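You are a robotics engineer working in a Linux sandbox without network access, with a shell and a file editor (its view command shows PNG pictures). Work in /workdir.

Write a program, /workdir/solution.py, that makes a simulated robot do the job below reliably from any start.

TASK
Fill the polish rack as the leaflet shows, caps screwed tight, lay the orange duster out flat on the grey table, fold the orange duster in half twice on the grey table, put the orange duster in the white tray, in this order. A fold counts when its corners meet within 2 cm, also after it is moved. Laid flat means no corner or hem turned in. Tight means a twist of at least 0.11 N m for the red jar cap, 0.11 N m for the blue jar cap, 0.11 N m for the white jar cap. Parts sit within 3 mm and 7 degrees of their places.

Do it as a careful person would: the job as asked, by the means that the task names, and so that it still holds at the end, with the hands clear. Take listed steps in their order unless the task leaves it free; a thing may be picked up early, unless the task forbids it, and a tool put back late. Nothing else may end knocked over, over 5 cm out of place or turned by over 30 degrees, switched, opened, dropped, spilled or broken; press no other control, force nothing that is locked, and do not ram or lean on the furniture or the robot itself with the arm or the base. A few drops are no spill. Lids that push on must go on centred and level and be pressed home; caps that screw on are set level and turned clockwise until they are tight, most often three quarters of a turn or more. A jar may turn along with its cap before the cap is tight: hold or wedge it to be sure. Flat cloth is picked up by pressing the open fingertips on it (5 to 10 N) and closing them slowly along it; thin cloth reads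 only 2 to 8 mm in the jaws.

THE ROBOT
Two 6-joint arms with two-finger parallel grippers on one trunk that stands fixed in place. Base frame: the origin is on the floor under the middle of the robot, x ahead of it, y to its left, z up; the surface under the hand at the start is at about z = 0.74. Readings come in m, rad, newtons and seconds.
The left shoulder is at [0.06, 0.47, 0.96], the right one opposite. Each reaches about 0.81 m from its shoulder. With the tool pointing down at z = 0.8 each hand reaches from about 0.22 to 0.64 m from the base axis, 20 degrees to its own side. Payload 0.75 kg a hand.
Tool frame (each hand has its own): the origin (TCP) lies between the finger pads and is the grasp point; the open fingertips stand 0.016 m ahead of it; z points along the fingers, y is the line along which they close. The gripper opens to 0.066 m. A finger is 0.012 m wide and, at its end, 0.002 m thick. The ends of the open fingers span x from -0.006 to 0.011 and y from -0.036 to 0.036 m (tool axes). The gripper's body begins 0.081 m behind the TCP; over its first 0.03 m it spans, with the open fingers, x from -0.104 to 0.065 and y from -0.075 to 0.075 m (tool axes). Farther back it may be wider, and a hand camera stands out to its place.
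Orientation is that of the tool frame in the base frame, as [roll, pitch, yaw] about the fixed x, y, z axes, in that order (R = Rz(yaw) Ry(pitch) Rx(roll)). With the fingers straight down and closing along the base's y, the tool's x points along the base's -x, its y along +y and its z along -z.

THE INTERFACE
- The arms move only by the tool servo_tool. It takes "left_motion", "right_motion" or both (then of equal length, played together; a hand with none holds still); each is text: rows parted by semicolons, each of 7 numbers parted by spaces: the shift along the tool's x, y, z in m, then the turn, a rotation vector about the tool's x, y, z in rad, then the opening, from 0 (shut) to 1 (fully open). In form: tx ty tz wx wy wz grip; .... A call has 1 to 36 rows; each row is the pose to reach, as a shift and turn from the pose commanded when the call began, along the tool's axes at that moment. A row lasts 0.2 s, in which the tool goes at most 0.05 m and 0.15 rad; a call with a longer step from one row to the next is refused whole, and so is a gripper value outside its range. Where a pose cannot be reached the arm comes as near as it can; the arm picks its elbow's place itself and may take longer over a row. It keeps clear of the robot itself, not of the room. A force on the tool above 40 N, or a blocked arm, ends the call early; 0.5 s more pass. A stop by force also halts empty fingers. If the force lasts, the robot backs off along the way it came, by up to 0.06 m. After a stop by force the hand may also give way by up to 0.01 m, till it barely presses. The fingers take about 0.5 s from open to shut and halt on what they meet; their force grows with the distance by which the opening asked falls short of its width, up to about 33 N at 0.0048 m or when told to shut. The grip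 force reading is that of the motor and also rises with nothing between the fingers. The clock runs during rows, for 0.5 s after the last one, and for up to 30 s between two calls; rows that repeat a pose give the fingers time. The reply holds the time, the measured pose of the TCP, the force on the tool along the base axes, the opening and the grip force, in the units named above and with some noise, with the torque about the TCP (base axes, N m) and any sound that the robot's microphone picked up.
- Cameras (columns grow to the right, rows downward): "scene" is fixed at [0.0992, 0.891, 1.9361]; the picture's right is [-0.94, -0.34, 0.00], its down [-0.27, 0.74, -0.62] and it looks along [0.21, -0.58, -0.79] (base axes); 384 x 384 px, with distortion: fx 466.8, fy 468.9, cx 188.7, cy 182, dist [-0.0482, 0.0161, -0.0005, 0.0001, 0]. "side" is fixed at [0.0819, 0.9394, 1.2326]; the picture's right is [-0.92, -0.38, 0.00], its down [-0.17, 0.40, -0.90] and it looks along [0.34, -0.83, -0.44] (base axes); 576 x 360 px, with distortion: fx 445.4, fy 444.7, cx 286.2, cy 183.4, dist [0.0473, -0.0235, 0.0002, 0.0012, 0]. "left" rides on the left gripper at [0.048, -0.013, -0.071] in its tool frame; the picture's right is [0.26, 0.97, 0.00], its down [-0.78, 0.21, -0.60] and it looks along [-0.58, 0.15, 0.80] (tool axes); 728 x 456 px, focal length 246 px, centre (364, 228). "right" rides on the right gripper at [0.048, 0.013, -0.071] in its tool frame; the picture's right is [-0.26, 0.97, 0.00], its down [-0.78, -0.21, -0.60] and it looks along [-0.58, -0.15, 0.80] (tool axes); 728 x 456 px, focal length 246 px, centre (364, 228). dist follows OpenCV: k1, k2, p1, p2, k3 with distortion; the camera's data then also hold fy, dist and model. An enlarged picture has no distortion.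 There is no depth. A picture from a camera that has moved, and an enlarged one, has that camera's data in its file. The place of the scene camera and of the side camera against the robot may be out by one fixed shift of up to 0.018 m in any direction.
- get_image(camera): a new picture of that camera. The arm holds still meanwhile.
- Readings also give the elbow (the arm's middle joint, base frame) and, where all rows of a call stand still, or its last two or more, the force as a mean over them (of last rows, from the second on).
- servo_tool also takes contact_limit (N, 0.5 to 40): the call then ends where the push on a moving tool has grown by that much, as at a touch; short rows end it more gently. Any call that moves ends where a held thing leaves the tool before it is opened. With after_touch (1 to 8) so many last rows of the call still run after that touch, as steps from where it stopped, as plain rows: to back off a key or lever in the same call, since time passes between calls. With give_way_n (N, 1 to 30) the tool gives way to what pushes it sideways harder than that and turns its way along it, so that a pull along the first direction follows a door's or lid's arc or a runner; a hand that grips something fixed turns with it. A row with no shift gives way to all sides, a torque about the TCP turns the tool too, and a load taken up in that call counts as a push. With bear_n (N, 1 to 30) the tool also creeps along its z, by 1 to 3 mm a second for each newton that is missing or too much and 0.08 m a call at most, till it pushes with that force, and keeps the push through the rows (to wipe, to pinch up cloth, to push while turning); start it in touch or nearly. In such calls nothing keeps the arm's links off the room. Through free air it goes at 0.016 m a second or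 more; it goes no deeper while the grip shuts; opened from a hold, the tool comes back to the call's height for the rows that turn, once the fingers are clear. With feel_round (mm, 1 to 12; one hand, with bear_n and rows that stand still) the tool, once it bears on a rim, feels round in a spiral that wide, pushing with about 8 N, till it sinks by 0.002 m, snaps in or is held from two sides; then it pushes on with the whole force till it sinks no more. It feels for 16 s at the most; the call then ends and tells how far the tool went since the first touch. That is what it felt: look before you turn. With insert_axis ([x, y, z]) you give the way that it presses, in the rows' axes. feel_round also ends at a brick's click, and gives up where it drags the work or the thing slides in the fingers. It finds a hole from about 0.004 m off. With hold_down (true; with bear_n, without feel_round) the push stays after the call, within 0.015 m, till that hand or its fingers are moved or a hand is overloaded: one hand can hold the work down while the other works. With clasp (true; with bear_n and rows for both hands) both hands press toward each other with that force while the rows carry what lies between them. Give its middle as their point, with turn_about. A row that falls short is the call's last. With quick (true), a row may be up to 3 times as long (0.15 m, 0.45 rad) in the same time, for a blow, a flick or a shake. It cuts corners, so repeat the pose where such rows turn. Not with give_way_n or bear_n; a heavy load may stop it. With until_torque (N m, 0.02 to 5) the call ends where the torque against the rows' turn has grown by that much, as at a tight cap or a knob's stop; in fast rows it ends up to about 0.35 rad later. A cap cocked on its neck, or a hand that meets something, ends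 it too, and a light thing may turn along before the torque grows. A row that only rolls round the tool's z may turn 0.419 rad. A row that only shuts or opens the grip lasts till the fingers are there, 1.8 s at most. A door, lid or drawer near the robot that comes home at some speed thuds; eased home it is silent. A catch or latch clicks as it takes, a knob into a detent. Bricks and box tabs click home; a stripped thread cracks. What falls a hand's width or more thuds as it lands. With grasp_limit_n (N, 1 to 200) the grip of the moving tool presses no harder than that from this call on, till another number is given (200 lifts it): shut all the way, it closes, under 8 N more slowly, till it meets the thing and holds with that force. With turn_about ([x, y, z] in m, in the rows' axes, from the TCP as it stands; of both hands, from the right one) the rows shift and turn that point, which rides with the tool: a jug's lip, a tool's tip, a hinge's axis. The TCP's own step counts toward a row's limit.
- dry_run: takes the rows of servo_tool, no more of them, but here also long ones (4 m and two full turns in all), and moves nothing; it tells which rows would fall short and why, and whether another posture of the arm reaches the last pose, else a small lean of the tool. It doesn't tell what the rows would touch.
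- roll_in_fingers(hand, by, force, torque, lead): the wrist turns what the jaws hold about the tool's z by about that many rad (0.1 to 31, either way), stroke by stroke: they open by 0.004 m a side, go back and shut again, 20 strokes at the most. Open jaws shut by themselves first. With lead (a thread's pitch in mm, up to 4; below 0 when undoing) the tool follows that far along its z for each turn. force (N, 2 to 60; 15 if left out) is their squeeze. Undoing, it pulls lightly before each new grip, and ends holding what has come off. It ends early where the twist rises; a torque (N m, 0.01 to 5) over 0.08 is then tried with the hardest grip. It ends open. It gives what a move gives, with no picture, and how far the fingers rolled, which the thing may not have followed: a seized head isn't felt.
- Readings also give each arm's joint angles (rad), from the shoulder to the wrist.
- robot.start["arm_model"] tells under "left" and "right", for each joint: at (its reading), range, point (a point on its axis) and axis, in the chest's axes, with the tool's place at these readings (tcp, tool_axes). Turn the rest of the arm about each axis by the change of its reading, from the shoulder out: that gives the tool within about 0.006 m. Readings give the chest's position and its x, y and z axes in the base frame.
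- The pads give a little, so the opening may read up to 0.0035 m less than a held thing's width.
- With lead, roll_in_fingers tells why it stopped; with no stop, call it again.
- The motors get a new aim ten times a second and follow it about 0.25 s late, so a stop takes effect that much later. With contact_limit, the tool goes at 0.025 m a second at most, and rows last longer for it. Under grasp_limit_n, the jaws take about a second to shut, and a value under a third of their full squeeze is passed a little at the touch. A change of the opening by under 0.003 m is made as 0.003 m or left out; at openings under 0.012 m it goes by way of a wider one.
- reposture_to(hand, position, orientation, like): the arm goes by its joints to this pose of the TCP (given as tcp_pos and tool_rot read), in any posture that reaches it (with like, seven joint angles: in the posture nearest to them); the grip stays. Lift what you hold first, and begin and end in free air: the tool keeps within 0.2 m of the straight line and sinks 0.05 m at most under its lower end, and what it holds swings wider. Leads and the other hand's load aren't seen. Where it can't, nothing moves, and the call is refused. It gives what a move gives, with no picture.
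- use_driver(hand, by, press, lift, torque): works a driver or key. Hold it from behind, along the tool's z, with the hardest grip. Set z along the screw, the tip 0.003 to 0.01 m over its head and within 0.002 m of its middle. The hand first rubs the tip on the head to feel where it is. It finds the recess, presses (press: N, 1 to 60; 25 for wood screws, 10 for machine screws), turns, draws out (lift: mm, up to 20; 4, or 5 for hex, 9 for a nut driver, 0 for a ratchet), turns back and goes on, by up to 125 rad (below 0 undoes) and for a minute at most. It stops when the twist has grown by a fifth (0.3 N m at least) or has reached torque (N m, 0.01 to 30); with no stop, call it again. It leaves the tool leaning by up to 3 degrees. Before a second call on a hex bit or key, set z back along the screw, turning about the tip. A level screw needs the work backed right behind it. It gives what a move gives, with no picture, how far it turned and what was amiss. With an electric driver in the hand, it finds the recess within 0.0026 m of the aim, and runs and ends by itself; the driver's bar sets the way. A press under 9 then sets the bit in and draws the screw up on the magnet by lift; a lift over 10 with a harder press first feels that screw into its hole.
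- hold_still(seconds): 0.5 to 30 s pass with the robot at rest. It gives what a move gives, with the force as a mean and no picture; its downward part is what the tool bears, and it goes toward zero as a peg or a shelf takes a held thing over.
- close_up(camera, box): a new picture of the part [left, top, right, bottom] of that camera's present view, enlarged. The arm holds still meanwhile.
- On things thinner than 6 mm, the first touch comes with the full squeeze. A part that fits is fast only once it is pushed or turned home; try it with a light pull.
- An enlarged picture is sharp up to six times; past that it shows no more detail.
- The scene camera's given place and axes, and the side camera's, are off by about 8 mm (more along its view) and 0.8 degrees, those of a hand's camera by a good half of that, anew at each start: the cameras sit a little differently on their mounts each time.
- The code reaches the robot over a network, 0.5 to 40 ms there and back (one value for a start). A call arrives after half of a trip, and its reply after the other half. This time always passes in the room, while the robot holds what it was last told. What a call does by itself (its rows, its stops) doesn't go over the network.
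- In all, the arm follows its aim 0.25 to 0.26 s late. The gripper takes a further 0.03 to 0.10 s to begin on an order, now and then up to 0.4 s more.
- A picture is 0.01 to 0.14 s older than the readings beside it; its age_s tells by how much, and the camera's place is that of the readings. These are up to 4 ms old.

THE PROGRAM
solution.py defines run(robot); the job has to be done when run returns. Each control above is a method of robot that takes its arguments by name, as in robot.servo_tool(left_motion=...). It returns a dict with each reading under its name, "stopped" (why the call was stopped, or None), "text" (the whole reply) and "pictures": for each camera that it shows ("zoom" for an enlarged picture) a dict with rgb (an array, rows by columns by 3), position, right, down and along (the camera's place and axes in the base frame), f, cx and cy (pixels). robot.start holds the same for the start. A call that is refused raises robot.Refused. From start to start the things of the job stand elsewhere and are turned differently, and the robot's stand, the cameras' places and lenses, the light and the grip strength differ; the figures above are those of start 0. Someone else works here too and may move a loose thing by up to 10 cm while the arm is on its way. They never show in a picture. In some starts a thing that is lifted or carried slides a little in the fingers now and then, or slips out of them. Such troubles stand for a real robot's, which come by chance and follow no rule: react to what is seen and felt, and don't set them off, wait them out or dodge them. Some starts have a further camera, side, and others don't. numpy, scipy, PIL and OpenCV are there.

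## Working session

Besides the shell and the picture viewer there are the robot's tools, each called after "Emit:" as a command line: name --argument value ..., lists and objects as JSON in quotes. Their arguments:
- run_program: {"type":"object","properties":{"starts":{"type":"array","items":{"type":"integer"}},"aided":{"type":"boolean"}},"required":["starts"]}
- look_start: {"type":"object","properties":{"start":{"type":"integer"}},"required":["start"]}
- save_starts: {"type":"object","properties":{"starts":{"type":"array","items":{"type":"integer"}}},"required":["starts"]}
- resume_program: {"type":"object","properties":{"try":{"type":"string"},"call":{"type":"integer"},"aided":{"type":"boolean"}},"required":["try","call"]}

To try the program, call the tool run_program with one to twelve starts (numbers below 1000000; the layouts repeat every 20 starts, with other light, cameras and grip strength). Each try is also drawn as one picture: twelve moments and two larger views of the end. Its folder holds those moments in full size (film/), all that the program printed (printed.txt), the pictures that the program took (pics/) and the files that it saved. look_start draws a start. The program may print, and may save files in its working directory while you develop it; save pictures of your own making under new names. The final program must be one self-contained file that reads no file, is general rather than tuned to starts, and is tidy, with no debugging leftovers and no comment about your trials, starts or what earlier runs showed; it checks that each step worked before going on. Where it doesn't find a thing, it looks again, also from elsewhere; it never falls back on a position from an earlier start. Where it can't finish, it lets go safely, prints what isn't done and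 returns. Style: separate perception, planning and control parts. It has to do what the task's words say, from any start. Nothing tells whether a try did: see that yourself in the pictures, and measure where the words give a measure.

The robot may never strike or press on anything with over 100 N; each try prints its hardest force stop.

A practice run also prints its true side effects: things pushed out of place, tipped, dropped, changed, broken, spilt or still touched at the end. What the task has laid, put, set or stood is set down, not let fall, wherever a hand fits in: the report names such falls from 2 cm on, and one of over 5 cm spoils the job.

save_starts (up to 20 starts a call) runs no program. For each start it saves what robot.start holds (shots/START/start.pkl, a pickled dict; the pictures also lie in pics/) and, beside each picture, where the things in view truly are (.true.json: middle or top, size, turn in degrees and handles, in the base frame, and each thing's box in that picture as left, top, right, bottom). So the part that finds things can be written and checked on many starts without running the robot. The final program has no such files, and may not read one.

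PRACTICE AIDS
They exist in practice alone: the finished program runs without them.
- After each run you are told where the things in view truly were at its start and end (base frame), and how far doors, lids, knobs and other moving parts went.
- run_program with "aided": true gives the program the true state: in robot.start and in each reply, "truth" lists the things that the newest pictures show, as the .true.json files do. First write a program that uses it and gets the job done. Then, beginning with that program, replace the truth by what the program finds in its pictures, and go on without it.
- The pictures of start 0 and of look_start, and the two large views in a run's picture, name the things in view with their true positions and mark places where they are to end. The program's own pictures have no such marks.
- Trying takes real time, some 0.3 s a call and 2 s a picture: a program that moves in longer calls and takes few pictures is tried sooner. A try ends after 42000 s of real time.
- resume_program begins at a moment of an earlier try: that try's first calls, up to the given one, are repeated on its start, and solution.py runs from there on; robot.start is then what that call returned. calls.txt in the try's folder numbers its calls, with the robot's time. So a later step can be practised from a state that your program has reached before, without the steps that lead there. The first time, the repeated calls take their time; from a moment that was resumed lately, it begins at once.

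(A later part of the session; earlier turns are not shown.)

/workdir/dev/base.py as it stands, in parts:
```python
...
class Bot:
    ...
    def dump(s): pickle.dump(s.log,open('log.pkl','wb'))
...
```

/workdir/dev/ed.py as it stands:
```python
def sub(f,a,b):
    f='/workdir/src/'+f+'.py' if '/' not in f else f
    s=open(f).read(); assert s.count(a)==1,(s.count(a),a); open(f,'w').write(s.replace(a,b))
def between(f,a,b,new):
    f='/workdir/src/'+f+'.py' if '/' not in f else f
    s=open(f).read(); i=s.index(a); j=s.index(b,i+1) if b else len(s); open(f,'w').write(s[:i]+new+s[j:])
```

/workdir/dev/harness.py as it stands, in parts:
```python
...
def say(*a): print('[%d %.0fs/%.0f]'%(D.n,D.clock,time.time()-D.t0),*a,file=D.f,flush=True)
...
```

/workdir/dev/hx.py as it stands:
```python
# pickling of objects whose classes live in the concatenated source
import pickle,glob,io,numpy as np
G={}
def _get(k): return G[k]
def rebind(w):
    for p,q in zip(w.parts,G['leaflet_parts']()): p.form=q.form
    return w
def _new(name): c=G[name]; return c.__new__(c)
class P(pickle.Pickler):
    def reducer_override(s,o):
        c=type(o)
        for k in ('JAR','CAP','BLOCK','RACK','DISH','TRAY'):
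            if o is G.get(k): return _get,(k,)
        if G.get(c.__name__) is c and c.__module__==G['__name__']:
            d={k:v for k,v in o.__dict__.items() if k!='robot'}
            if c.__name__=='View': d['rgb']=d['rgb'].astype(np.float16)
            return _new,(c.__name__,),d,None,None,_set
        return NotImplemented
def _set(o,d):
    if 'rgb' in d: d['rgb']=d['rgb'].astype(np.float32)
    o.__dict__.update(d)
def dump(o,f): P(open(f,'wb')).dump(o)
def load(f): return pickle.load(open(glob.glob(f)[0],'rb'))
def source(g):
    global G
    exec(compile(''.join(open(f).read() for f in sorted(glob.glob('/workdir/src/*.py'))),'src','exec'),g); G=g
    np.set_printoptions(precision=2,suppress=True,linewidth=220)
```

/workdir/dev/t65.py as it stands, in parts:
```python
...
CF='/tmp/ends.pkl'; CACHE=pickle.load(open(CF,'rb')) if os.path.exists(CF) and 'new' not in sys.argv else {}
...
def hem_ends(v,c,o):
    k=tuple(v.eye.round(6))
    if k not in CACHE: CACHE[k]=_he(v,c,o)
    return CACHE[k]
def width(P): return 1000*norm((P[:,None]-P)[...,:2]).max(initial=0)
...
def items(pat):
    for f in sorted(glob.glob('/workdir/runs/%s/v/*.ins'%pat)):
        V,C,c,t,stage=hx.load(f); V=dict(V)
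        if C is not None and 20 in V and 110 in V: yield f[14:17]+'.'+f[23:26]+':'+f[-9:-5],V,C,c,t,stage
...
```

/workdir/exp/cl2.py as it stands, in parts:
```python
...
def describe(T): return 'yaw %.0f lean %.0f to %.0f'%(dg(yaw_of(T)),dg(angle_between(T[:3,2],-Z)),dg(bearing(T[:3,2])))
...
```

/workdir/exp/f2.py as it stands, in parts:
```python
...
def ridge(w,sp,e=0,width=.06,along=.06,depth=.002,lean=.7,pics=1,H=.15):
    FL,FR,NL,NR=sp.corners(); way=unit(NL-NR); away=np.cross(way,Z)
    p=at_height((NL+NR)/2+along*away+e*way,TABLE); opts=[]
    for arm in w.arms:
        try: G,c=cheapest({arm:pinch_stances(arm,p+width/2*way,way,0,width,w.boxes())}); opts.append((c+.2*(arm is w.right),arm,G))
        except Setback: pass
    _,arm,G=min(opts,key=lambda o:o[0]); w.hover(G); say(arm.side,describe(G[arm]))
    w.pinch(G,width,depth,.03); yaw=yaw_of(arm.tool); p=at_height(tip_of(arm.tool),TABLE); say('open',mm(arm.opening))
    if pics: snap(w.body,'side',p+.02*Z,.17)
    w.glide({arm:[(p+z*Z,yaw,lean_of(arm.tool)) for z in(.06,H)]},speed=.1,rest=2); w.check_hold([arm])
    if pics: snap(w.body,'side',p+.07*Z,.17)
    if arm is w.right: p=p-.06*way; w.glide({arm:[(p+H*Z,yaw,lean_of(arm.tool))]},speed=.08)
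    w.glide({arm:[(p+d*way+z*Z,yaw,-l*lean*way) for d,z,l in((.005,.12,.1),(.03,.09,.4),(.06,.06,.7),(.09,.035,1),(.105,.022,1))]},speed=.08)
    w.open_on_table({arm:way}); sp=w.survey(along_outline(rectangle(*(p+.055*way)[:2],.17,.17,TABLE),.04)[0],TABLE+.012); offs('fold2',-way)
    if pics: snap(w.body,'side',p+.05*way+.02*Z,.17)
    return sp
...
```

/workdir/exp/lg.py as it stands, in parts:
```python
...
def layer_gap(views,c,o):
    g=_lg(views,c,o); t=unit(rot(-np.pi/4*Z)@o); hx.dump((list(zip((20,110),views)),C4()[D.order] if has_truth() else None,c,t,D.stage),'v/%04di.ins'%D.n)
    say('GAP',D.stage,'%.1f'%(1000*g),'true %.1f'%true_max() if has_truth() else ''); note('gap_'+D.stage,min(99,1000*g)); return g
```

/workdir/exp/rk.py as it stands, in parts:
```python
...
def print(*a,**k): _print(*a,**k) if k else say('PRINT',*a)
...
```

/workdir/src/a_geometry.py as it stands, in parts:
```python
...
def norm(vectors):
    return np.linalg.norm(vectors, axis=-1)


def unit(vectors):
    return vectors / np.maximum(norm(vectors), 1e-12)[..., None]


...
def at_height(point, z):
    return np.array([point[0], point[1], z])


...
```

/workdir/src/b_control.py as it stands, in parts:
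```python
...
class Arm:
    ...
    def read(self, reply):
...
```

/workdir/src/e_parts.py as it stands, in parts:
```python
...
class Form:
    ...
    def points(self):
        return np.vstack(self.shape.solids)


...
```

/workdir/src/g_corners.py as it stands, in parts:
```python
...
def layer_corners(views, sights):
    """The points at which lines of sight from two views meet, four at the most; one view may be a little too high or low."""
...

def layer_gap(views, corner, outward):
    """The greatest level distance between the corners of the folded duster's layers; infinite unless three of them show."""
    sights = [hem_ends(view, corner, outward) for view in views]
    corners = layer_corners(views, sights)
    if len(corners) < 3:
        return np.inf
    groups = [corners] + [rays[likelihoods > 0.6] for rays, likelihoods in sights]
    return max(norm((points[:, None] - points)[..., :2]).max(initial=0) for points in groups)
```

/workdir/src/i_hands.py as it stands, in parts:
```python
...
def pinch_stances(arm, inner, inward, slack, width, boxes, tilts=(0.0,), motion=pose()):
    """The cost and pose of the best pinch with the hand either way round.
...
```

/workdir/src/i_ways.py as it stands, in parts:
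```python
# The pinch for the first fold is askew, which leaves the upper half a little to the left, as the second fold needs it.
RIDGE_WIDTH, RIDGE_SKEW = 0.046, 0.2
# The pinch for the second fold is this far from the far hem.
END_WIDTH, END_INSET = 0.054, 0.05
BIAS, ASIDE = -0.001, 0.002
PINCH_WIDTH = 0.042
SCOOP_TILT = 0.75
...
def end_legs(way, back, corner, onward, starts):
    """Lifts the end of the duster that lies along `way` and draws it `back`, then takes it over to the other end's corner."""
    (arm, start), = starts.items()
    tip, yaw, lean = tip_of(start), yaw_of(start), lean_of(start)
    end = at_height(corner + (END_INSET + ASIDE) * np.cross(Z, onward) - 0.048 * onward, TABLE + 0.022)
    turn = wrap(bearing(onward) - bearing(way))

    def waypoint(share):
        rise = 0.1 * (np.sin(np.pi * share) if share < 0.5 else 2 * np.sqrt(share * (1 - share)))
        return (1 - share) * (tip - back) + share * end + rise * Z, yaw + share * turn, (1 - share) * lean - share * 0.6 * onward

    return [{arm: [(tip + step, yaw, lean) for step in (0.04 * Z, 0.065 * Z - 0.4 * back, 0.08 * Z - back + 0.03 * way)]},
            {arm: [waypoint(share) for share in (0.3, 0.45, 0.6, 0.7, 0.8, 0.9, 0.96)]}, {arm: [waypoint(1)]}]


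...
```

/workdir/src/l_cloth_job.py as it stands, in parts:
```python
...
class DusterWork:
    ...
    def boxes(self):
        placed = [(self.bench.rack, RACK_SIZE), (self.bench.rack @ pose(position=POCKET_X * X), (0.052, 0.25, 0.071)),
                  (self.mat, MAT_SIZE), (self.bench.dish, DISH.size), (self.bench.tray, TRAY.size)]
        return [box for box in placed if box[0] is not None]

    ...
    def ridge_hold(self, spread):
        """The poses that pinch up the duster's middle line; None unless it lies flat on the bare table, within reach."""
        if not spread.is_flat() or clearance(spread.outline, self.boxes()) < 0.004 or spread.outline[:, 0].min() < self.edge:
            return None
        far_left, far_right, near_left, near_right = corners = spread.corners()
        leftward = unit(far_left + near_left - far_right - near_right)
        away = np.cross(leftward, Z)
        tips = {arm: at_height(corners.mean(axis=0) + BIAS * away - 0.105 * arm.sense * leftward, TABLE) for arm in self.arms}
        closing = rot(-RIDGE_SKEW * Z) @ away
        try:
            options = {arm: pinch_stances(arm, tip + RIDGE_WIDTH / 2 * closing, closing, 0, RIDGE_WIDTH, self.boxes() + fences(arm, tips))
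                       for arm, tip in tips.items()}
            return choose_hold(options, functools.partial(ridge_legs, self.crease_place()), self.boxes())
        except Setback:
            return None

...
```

```bash
cd /workdir && cat exp/z3.py; cat dev/t72.py; python dev/t72.py 116 | tail -30; cat build.py
```

```text
exec(open('/workdir/exp/lg.py').read())
def d3(): C=C4()[D.order]; return '3D',round(1000*norm(C[:,None]-C).max())
def pat(w,place,closing,width,z):
    arm=w.right; opts=pinch_stances(arm,at_height(place,z),closing,0,0,w.boxes()[:3]); g=min(opts,key=lambda o:o[0])[1]
    w.hover({arm:g},TABLE+.06-z,width); w.body.move({arm:shifted(g,(TABLE+.03-z)*Z)},speed=.08,rest=1); f0=arm.force[2]
    w.body.move({arm:g},speed=.03,rest=3,pressing=True); r=(round(arm.force[2]-f0),I(tip_of(arm.tool)[2]-TABLE))
    w.body.move({arm:shifted(g,(TABLE+.07-z)*Z)},speed=.06,rest=2); w.body.look(arm); say('pat',r,offs(),d3())
def main(robot):
    n=start_no()
    if n==432: w=restore(robot,'101_start432','staged229'); D.order=w.order; D.stage='shove'; st=w.sp
    else:
        w=restore(robot,'116_start%d'%n,'flat%d'%{608:536,600:464}[n]); D.order=w.order; D.stage='shove'
        for a in w.arms: a.read(robot.start); a.grip=1.; a.lag=np.zeros(6)
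        r=[json.loads(l) for l in open('/workdir/runs/116_start%d/rec.txt'%n)]; r=[x for x in r if 'shove' in x and x['shove']['n']>D.n][0]
        w.bench.tray=w.bench.locate(TRAY,w.bench.tray[:3,3]); w.trail=heading(np.pi/2-.1); st=w.survey_stack(np.array(r['shove']['centre']))
    say(offs(),d3()); w.corner_gap(st,.35)
    t=w.trail; o=np.cross(Z,t); c=st.outline[np.argmax(st.outline@(t+o))]
    for a,b,cl,wd,z in eval(PATS): pat(w,c-a*t-b*o,t if cl=='t' else o,wd,TABLE+z)
    w.corner_gap(st,.35)
import sys; sys.path.insert(0,'/workdir/dev'); from t52 import *
R=[r for r in rows(sys.argv[1]) if 'tow' in r and offs(r['tow'])[2]<.0195 and offs(r['shove'])[2]<.0195]
for k in('f2','shove','tow'):
    C=np.array([r[k]['C'] for r in R])*1000; print(k,len(C),'z',np.percentile(C[:,1:,2]-C[:,:1,2],[10,50,90],axis=0).T.round().tolist())
    print('   3D',{(i+1,j+1):np.percentile(np.linalg.norm(C[:,i]-C[:,j],axis=1),[10,50,90]).round().tolist() for i in range(4) for j in range(i+1,4)})
f2 33 z [[0.0, 4.0, 7.0], [9.0, 13.0, 20.0], [19.0, 22.0, 26.0]]
   3D {(1, 2): [10.0, 12.0, 15.0], (1, 3): [15.0, 19.0, 24.0], (1, 4): [20.0, 24.0, 28.0], (2, 3): [7.0, 11.0, 17.0], (2, 4): [20.0, 23.0, 27.0], (3, 4): [15.0, 19.0, 22.0]}
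shove 33 z [[0.0, 4.0, 7.0], [9.0, 13.0, 20.0], [18.0, 22.0, 27.0]]
   3D {(1, 2): [10.0, 12.0, 15.0], (1, 3): [15.0, 19.0, 23.0], (1, 4): [20.0, 24.0, 27.0], (2, 3): [7.0, 11.0, 17.0], (2, 4): [19.0, 23.0, 28.0], (3, 4): [16.0, 18.0, 22.0]}
tow 33 z [[3.0, 5.0, 7.0], [10.0, 13.0, 20.0], [18.0, 22.0, 26.0]]
   3D {(1, 2): [8.0, 9.0, 11.0], (1, 3): [16.0, 18.0, 23.0], (1, 4): [21.0, 23.0, 28.0], (2, 3): [7.0, 11.0, 16.0], (2, 4): [19.0, 22.0, 26.0], (3, 4): [17.0, 20.0, 22.0]}
#!/usr/bin/env python
# usage: build.py [exp file] [NAME=value ...]   (no exp file: final build)
import sys,glob
src=''.join(open(f).read() for f in sorted(glob.glob('/workdir/src/*.py'))).rstrip('\n')+'\n'
if len(sys.argv)>1:
    src+='\n'+open('/workdir/dev/harness.py').read()+'\n'+''.join('%s=%r\n'%tuple(a.split('=',1)) for a in sys.argv[2:])+open('/workdir/exp/%s.py'%sys.argv[1]).read()
open('/workdir/solution.py','w').write(src)
compile(src,'solution.py','exec')
```

```bash
cd /workdir && cat src/i_hands.py && cat exp/lg.py | cut -c1-400
```

```text
# The hand as boxes in the tool's frame: the rail, the camera, the bracket, the wrist and the fingers' roots.
HAND = np.array([[[-40, -78, -125], [40, 78, -81]], [[30, -30, -110], [66, 30, -65]], [[-112, -35, -180], [-30, 35, -95]],
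                 [[-45, -45, -260], [45, 45, -125]], [[-16, -55, -81], [16, 55, -30]]]) / 1000
HAND_SKIN = np.array([low + (high - low) * [a, b, c] for low, high in HAND for a in np.linspace(0, 1, 4)
                      for b in np.linspace(0, 1, 4) for c in (0, 0.5, 1) if {0, 1} & {a, b}])
LEANS = 0.08 * np.array([[a, b, 0] for a in range(-14, 15) for b in range(-14, 15) if np.hypot(a, b) <= 14])
UPRIGHT = np.zeros(3)
STAND = (pose(), (0.35, 1.3, 0.855))


def tip_of(frame):
    return apply(frame, FINGERTIP * Z)


def yaw_of(frame):
    return bearing(-turning(frame[:3, 2], -Z) @ frame[:3, 0])


def lean_of(frame):
    """A level vector that points the way the fingers lean and is as long as the lean's angle."""
    return unit(frame[:3, 2] * [1, 1, 0]) * angle_between(frame[:3, 2], -Z)


def at_tip(tip, yaw, lean):
    """The pose with the fingertips at a point, or a stack of such poses for a stack of leans."""
    turn = Rotation.from_rotvec(np.cross(lean, Z)).as_matrix() @ downward(yaw)
    return pose(turn, tip - FINGERTIP * turn[..., 2])


def within_reach(arm, point):
    """The point, or else the nearest one that the arm can hold its fingertips at."""
    outward = (point - arm.shoulder) * [1, 1, 0]
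    return point - unit(outward) * max(0, norm(outward) - np.interp(point[2], [TABLE, TABLE + 0.2, TABLE + 0.4], [0.67, 0.75, 0.71]))


def easy_yaw(arm, yaw, point):
    """The yaw nearest to the given one that leaves the wrist plenty of roll at a point."""
    return arm.bearing_to(point) + np.clip(wrap(yaw - arm.bearing_to(point)), -1.7, 1.7)


def usable(arm, frames, boxes):
    """Which poses are in reach, with the wrist well bent and the hand clear of the robot's stand, the table and the boxes."""
    good = arm.reaches(frames, 0.08, 2.6) & (arm.solve(frames)[:, 4] > 0.3)
    skin = HAND_SKIN @ frames[good, :3, :3].swapaxes(1, 2) + frames[good, None, :3, 3]
    good[good] = (skin[..., 2].min(axis=1) > TABLE + 0.004) & (clearance(skin, [STAND, *boxes]) > 0.005)
    return good


def low_vantage(arm, target, azimuth, boxes, lowest=0.4):
    """A pose from which the camera looks at a point from one side, from as low as it can; None if there is none."""
    eye, in_sight = arm.true_mount(arm.errors)[:3, 3], sight_test(arm)
    leans = LEANS[norm(LEANS) < 0.5]
    turns = np.vstack([at_tip(Z, azimuth + np.pi + swing, leans)[:, :3, :3] for swing in (0, -0.2, 0.2)])
    turns = turns[np.argsort(turns[:, 2, 2], kind="stable")]
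    for elevation, distance in itertools.product(np.arange(lowest, 0.8, 0.1), (0.21, 0.17, 0.26)):
        place = target + distance * (np.cos(elevation) * heading(azimuth) + np.sin(elevation) * Z)
        frames = pose(turns, place - turns @ eye)
        for frame in frames[usable(arm, frames, boxes) & arm.reaches(frames) & arm.reaches(shifted(frames, 0.06 * Z))]:
            fingers = apply(frame, hand_points(FULL_OPENING))
            if (fingers[:, 2].min() > TABLE + 0.02 and clearance(fingers, boxes) > 0.012
                    and in_sight(frame, target + rounded_box(0.04, 0.04, 0.025, 0.002)).all()):
                return frame
    return None


def fences(arm, tips):
    """As boxes, the space that is nearer to the other hand's fingertips than to this one's."""
    spans = [(tip, at_height(tip - tips[arm], 0)) for other, tip in tips.items() if other is not arm]
    return [(pose(rot(bearing(span) * Z), at_height(tip, 0)), (norm(span) + 0.012, 2, 2)) for tip, span in spans]


def plan_way(arm, start, waypoints, obstacles):
    """The cost and joint route of the smoothest way through close waypoints, leaning as nearly as wished."""
    costs, routes, former = np.zeros(1), arm.solve(start)[None, None], np.zeros((1, 3))
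    for (tip, yaw, lean), boxes in zip(waypoints, obstacles):
        extras = LEANS[norm(lean + LEANS) < 1.2]
        frames = at_tip(within_reach(arm, tip), yaw, lean + extras)
        good = usable(arm, frames, boxes)
        if not good.any():
            return np.inf, None
        joints, extras = arm.solve(frames[good]), extras[good]
        steps = np.abs(joints[:, None, 3:] - routes[:, -1, 3:])
        totals = costs + 4 * norm(extras[:, None] - former) ** 2 + 0.5 * steps[..., 0] ** 2 + 20 * np.maximum(steps.max(axis=2) - 0.6, 0) ** 2
        costs = totals.min(axis=1) + (5 if tip[2] < TABLE + 0.05 else 1) * norm(extras) ** 2 + 4 * np.maximum(0.55 - joints[:, 4], 0) ** 2
        routes, former = np.hstack([routes[totals.argmin(axis=1)], joints[:, None]]), extras
    return costs.min(), routes[costs.argmin(), 1:]


def plan_ways(starts, ways, boxes):
    """Each arm's cost and joint route from its starting pose through its waypoints, with the hands in step and apart.

    A waypoint is a place for the fingertips, a yaw and the lean that is wished there.
    """
    table = np.array([[np.hstack(waypoint) for waypoint in [(tip_of(start), yaw_of(start), lean_of(start)), *ways[arm]]]
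                      for arm, start in starts.items()])
    table[..., 3] = np.unwrap(table[..., 3])
    steps = np.diff(table, axis=1)
    counts = np.maximum(norm(steps[..., :3]) / 0.045, norm(steps[..., 3:]) / 0.3).max(axis=0).astype(int) + 1
    progress = np.concatenate([k + np.arange(1, count + 1) / count for k, count in enumerate(counts)])
    table = interp1d(np.arange(len(counts) + 1), table, axis=1)(progress)
    tips = [dict(zip(starts, places)) for places in table[..., :3].swapaxes(0, 1)]
    return {arm: plan_way(arm, starts[arm], [(row[:3], row[3], row[4:]) for row in rows], [boxes + fences(arm, now) for now in tips])
            for arm, rows in zip(starts, table)}


def pinch_stances(arm, inner, inward, slack, width, boxes, tilts=(0.0,), motion=pose()):
    """The cost and pose of the best pinch with the hand either way round.

    One fingertip is at `inner` and the other outward of it, give or take `slack`. A tilt makes the fingers point inward.
    The hand must be able to come from above, and to make the given motion afterwards.
    """
    leans, slopes = np.array(list(itertools.product(np.arange(-0.6, 0.95, 0.1), tilts))).T
    found = {}
    for stray, half in itertools.product(np.unique(np.linspace(-slack, slack, 9)), (-np.pi / 2, np.pi / 2)):
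        closing = heading(bearing(inward) + stray)
        tip, yaw = inner - width / 2 * closing, bearing(closing) + half
        frames = at_tip(tip, yaw, np.outer(leans, heading(yaw)) + np.outer(slopes, closing))
        good = usable(arm, frames, boxes) & arm.reaches(motion @ frames) & arm.reaches(shifted(frames, 0.06 * Z))
        if good.any() and clearance([inner, inner - width * closing], boxes) > 0.014:
            costs = 0.6 * stray ** 2 + 0.5 * leans ** 2 + 2 * np.abs(slopes - tilts[0]) + 0.03 * arm.solve(frames)[:, 5] ** 2
            found.setdefault(half, []).extend(zip(costs[good], frames[good]))
    if not found:
        raise Setback(f"the {arm.side} hand cannot pinch at {np.round(inner, 2)}")
    return [min(options, key=lambda option: option[0]) for options in found.values()]


def choose_hold(options, legs_from, boxes):
    """Picks one of each arm's (cost, pose) options, counting in the legs of waypoints that the hands have to go from there."""
    best = {}
    for k in range(max(map(len, options.values()))):
        choice = {arm: own[k % len(own)] for arm, own in options.items()}
        starts = {arm: frame for arm, (_, frame) in choice.items()}
        ways = {arm: [waypoint for leg in legs_from(starts) for waypoint in leg[arm]] for arm in starts}
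        for arm, (cost, _) in plan_ways(starts, ways, boxes).items():
            if choice[arm][0] + 0.2 * cost < best.get(arm, (10.0,))[0]:
                best[arm] = choice[arm][0] + 0.2 * cost, starts[arm]
    if len(best) < len(options):
        raise Setback("no hold would let the hands go their way")
    return {arm: best[arm][1] for arm in options}


# compact logging of the whole job
import json
def start_no():
    import re; return int(re.search(r'start(\d+)',os.getcwd()).group(1))
_print=print
def print(*a,**k): _print(*a,**k) if k else say('PRINT',*a)
def I(x): return np.round(np.asarray(x)*1000).astype(int).tolist()
def fl(F): return '%s y%.0f'%(mm(F[:2,3]),dg(bearing(F[:3,0])))
def describe(T): return 'y%.0f l%.0f>%.0f'%(dg(yaw_of(T)),dg(norm(lean_of(T))),dg(bearing(T[:3,2])))
def C4(): return np.array(D.truth['orange duster']['own_corners'])
def ordered(C): c=C.mean(0); return C[[np.argmax((C-c)@d) for d in ([1,1,0],[1,-1,0],[-1,1,0],[-1,-1,0])]]
_Spread=Spread.__init__
def _init(s,views,*a,**k): _Spread(s,views,*a,**k); D.views=views
Spread.__init__=_init
for kv in globals().get('P','').split(','):
    if kv: globals()[kv.split('=')[0]]=float(kv.split('=')[1])
D.order=None; D.stage='spread'; D.rec={}
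def has_truth(): return 'orange duster' in D.truth
def label():
    C=C4(); o=np.argsort(-C[:,1]); L=sorted(o[:2],key=lambda i:C[i,2]); R=sorted(o[2:],key=lambda i:C[i,2]); return [L[0],L[1],R[1],R[0]]
def label_flat():
    C=C4(); c=C.mean(0); return [int(np.argmax((C-c)@d)) for d in ([-1,1,0],[1,1,0],[1,-1,0],[-1,-1,0])]
def true_max(): C=C4(); return 1000*norm((C[:,None]-C)[...,:2]).max()
def offs():
    C=C4()[D.order]; d=C-C[0]; t=D.truth['orange duster']; r=unit((C.mean(0)-t['centre'])*[1,1,0]); out=rot(np.pi/4*Z)@r; side=rot(-np.pi/4*Z)@r
    return 'out',I(d@out)[1:],'side',I(d@side)[1:],'z',I(d[1:,2]),'MAX',round(true_max())
def note(key,value): D.rec[key]=value
def note_truth(key):
    if has_truth(): note(key,dict(n=D.n,C=C4()[D.order].tolist(),centre=list(D.truth['orange duster']['centre'])))
def _sv(sp,w,*a,**k):
    hx.dump((D.views,C4() if has_truth() else None,w,D.stage,D.order,a),'v/%04ds.spr'%D.n); c=sp.centre; h={'spread':.2,'f1':.16}.get(D.stage,.11)
    chart_png(D.views,sp,c[:2]-h,c[:2]+h,sp.outline[0,2]); r=(D.stage,'a%.2f'%(sp.area/SIDE**2))
    if D.stage=='spread':
        if has_truth(): D.order=label_flat(); note_truth('flat')
        return r+((I(sp.spans()),) if sp.area>.93*SIDE**2 else ())
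    if not has_truth(): return r+(I(sp.spans()),)
    note_truth(D.stage)
    if D.stage=='f1': C=C4()[D.order]; return r+('L',I(C[1]-C[0]),'R',I(C[2]-C[3]))
    return r+offs()
watch('survey',lambda *a,**k:_sv(*a,**k),DusterWork)
def stage(name,tag,ck=None):
    f=getattr(DusterWork,name)
    def g(w,*a):
        D.stage=tag
        if ck: w.sp=a[0] if a else None; w.order=D.order; checkpoint('%s%d'%(ck,D.n),w)
        return f(w,*a)
    setattr(DusterWork,name,g)
_say=say
def say(*a):
    if not (a[0] in('checkpoint',) or a[-1] is None): _say(*a)
stage('spread_out','spread','sp'); stage('fold_once','f1','flat'); stage('fold_twice','f2','strip'); stage('bring_beside_tray','shove','stack'); stage('tow','tow','staged')
def _pin(r,w,G,*a):
    o=[float(mm(x.opening)) for x in G]; note('pinch_'+D.stage,o); note('pose_'+D.stage,[describe(x.tool) for x in G]); return o
watch('pinch',_pin,DusterWork)
watch('slide',lambda r,w,p,f,g:(p.name,I((g-f)[:2,3]),'miss',I((r-g)[:2,3])),DusterWork)
watch('far_left_corner',lambda r,w,e:(note_truth('held'),note('target',[r[0].tolist(),r[1].tolist()]),I(r[0]-e)[:2],round(dg(bearing(r[1]))),float(mm(w.right.opening)))[2:],DusterWork)
watch('make_room',lambda r,w:(I([w.edge,w.mat[1,3]-.145]),'front',I(w.front[:2]),'dish',fl(w.homes[0]),'tray',fl(w.homes[1])),DusterWork)
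_oot=DusterWork.open_on_table
def _o(w,aw,*a):
    if D.stage!='spread': note('end_'+D.stage,[(describe(x.tool),I(tip_of(x.tool)-TABLE*Z),float(mm(x.opening))) for x in aw])
    _oot(w,aw,*a)
DusterWork.open_on_table=_o
def seat_line(w,p):
    if not D.truth: return None
    if p.form is not CAP: e=seat_error(p); return p.name[:6],e[0],round(wrap(e[1],90)),e[2]
    t=D.truth[p.name.replace('cap','jar cap')]; j=D.truth[p.pocket+' compound jar']; return p.name[:5],mm(np.subtract(t['centre'],j['centre'])),t['tilt']
_put=RackWork.put_in
def _pi(w,p):
    checkpoint('part%d'%D.n,w); _put(w,p); D.seats=getattr(D,'seats',[])+[seat_line(w,p)]
    if p is w.parts[-1]: say('SEATS',D.seats)
RackWork.put_in=_pi
class Cap(BaseException): pass
_cl=Body.call
def _capped(s,control,**kw):
    if time.time()-D.t0>60*globals().get('MINUTES',100) and D.stage=='spread' or time.time()-D.t0>60*globals().get('MINUTES',100)+600: raise Cap()
    r=_cl(s,control,**kw)
    for a in s.arms:
        q=r.get(a.side+'_joint angles')
        if q is not None and (np.abs(np.array(q)[JOINTS]-a.joints).max()>.15 or q[5]<.1): say('JOINTS',a.side,q,a.joints)
    return r
Body.call=_capped
def flush(why=''):
    note('why',str(why)); open('rec.txt','a').write(json.dumps(D.rec,default=float)+'\n'); D.rec={}
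_lg=layer_gap
def layer_gap(views,c,o):
    g=_lg(views,c,o); t=unit(rot(-np.pi/4*Z)@o); hx.dump((list(zip((20,110),views)),C4()[D.order] if has_truth() else None,c,t,D.stage),'v/%04di.ins'%D.n)
    say('GAP',D.stage,'%.1f'%(1000*g),'true %.1f'%true_max() if has_truth() else ''); note('gap_'+D.stage,min(99,1000*g)); return g
```

```bash
cd /workdir && python - <<'E'
exec(open('dev/ed.py').read())
sub('exp/z3.py',"    arm=w.right; opts=pinch_stances(arm,at_height(place,z),closing,0,0,w.boxes()[:3]); g=min(opts,key=lambda o:o[0])[1]\n",
"""    opts=[]
    for arm in w.arms:
        with contextlib.suppress(Setback): opts+=[(c,f,arm) for c,f in pinch_stances(arm,at_height(place,z),closing,0.4,0,w.boxes()[:3])]
    _,g,arm=min(opts,key=lambda o:o[0]); say(arm.side,describe(g))
""")
sub('exp/z3.py',"t if cl=='t' else o","{'t':t,'o':o,'d':unit(t-o),'r':unit(t+o)}[cl]")
E
cat dev/ed.py; cat exp/z3.py | head -8; ./build.py z3 'PATS=[(.035,.035,"d",.04,.010),(.018,.018,"d",.016,.010),(.018,.018,"d",.016,.004)]'
```

```text
def sub(f,a,b):
    f='/workdir/src/'+f+'.py' if '/' not in f else f
    s=open(f).read(); assert s.count(a)==1,(s.count(a),a); open(f,'w').write(s.replace(a,b))
def between(f,a,b,new):
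    f='/workdir/src/'+f+'.py' if '/' not in f else f
    s=open(f).read(); i=s.index(a); j=s.index(b,i+1) if b else len(s); open(f,'w').write(s[:i]+new+s[j:])
exec(open('/workdir/exp/lg.py').read())
def d3(): C=C4()[D.order]; return '3D',round(1000*norm(C[:,None]-C).max())
def pat(w,place,closing,width,z):
    opts=[]
    for arm in w.arms:
        with contextlib.suppress(Setback): opts+=[(c,f,arm) for c,f in pinch_stances(arm,at_height(place,z),closing,0.4,0,w.boxes()[:3])]
    _,g,arm=min(opts,key=lambda o:o[0]); say(arm.side,describe(g))
    w.hover({arm:g},TABLE+.06-z,width); w.body.move({arm:shifted(g,(TABLE+.03-z)*Z)},speed=.08,rest=1); f0=arm.force[2]
```

Emit:
resume_program --try "116_start608" --call 596 --aided true

```text
start 608: the program ran to its end; ended at 1095 s after 42 calls; force stops 0; side effects: wash tub was pushed out of place; picture: runs/119_start608/film.png
truly, at the start (base frame, m): coarse compound jar middle [0.435, 0.398, 0.773], turned -90.0 degrees; fine compound jar middle [0.435, 0.336, 0.773], turned -90.0 degrees; finish compound jar middle [0.447, 0.494, 0.773], turned -64.0 degrees; rough sanding block middle [0.4, 0.243, 0.774], turned -90.0 degrees; smooth sanding block middle [0.4, 0.289, 0.774], turned -90.0 degrees; red jar cap middle [0.365, 0.336, 0.753], turned 90.0 degrees; blue jar cap middle [0.319, 0.5, 0.751], turned 70.0 degrees; white jar cap middle [0.379, 0.425, 0.753], turned 113.0 degrees; orange duster middle [0.38, -0.173, 0.764], its own corners [[0.394, -0.155, 0.747], [0.452, -0.235, 0.75], [0.43, -0.139, 0.789], [0.29, -0.061, 0.782]], 32% lying open; grey table top [0.598, 0.045, 0.74], turned -90.0 degrees; linen tray top [0.65, -0.311, 0.744], turned -96.0 degrees; hard rubber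 board middle [0.46, 0.355, 0.743], turned -90.0 degrees; blue dish middle [0.408, -0.18, 0.755], turned -91.0 degrees; beech polish rack middle [0.53, 0.355, 0.759], turned -90.0 degrees
truly, at the end (base frame, m): coarse compound jar middle [0.533, 0.449, 0.783], turned -92.0 degrees; fine compound jar middle [0.534, 0.389, 0.783], turned -92.0 degrees; finish compound jar middle [0.534, 0.329, 0.783], turned -92.0 degrees; rough sanding block middle [0.534, 0.281, 0.784], turned -89.0 degrees; smooth sanding block middle [0.535, 0.241, 0.784], turned -90.0 degrees; red jar cap middle [0.533, 0.449, 0.806], turned -76.0 degrees; blue jar cap middle [0.534, 0.389, 0.806], turned 101.0 degrees; white jar cap middle [0.534, 0.329, 0.806], turned -70.0 degrees; orange duster middle [0.554, -0.044, 0.752], its own corners [[0.5, 0.03, 0.749], [0.495, 0.029, 0.77], [0.507, 0.02, 0.768], [0.517, 0.006, 0.742]], 28% lying open; grey table top [0.598, 0.045, 0.74], turned -90.0 degrees; linen tray top [0.616, -0.309, 0.744], turned -96.0 degrees; blue dish middle [0.38, -0.308, 0.755], turned -90.0 degrees; hard rubber board middle [0.46, 0.354, 0.743], turned -90.0 degrees; white tray middle [0.616, -0.309, 0.752], turned -96.0 degrees; beech polish rack middle [0.529, 0.353, 0.759], turned -90.0 degrees; polish leaflet middle [0.825, 0.045, 0.873], turned -90.0 degrees
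```

```bash
cd /workdir && cat runs/119_start608/out.txt | cut -c1-200 | tail -20; ls runs/119_start608/pics | tail -20
```

```text
[546 1045s/18] survey ('shove', 'a0.26', 'out', [19, 24, 12], 'side', [21, 20, 12], 'z', [5, 32, 29], 'MAX', 31)
[546 1045s/18] ('out', [19, 24, 12], 'side', [21, 20, 12], 'z', [5, 32, 29], 'MAX', 31) ('3D', 45)
[555 1061s/28] GAP shove 20.6 true 31.1
[555 1061s/28] left y-52 l29>-52
[560 1070s/45] pat (6, 16) ('out', [20, 24, 12], 'side', [22, 19, 9], 'z', [6, 31, 26], 'MAX', 30) ('3D', 43)
[560 1070s/45] left y-52 l23>-52
[565 1076s/56] pat (2, 16) ('out', [20, 24, 11], 'side', [22, 20, 10], 'z', [7, 30, 26], 'MAX', 31) ('3D', 43)
[565 1076s/56] left y-52 l23>-52
[570 1083s/68] pat (6, 13) ('out', [20, 25, 12], 'side', [21, 20, 12], 'z', [7, 28, 26], 'MAX', 32) ('3D', 42)
[578 1095s/77] GAP shove 15.3 true 31.8
657_right.json
657_right.png
659_right.json
659_right.png
662_left.json
662_left.png
666_zoom.json
666_zoom.png
670_zoom.json
670_zoom.png
676_left.json
676_left.png
681_left.json
681_left.png
687_left.json
687_left.png
690_zoom.json
690_zoom.png
694_zoom.json
694_zoom.png
```

```bash
cd /workdir && python - <<'E'
exec(open('dev/ed.py').read())
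between('g_corners','def layer_gap(',None,'''def layer_gap(views, corner, outward):
    """The greatest level distance between the corners of the folded duster's layers.

    It is infinite unless one view shows all four corners and the other at least three. A corner that shows only once counts with a margin.
    """
    sights = [hem_ends(view, corner, outward) for view in views]
    corners = layer_corners(views, sights)
    if len(corners) < 3 or all((likelihoods > 0.45).sum() < 4 for _, likelihoods in sights):
        return np.inf
    groups = [corners] + [rays[likelihoods > 0.6] * (1 if len(corners) == 4 else 1.1) for rays, likelihoods in sights]
    return max(norm((points[:, None] - points)[..., :2]).max(initial=0) for points in groups)


''')
sub('i_ways','RIDGE_WIDTH, RIDGE_SKEW = 0.046, 0.2','RIDGE_WIDTH, RIDGE_SKEW = 0.046, 0.17')
sub('i_ways','BIAS, ASIDE = -0.001, 0.002\n','')
sub('i_ways','(END_INSET + ASIDE)','(END_INSET + 0.004)')
sub('l_cloth_job','corners.mean(axis=0) + BIAS * away','corners.mean(axis=0) - 0.001 * away')
E
cat > dev/t73.py <<'E'
import sys; sys.path.insert(0,'/workdir/dev'); sys.argv=sys.argv[:1]
exec(open('/workdir/dev/t65.py').read().split("if __name__")[0])
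for pat in ('111_*','116_*','117_*','118_*','119_*'):
    r=[(width(C),1000*layer_gap([V[20],V[110]],c,t+np.cross(Z,t))) for name,V,C,c,t,stage in items(pat)]
    print(pat,len(r),' '.join('%.0f:%.0f'%x for x in sorted(r) if min(x)<21.5))
pickle.dump(CACHE,open(CF,'wb'))
E
python dev/t73.py; sync
```

```text
111_* 51 13:13 16:16 16:16 16:17 16:16 17:17 17:18 17:17 17:18 17:inf 17:17 17:18 18:18 18:20 18:19 19:18 19:20 19:19 19:20 20:inf 20:19 20:inf 20:inf 21:20 21:21 21:inf 21:22 21:inf 22:21 22:21 22:21
116_* 0 
117_* 1 31:20
118_* 1 31:21
119_* 2 31:21 32:15
```

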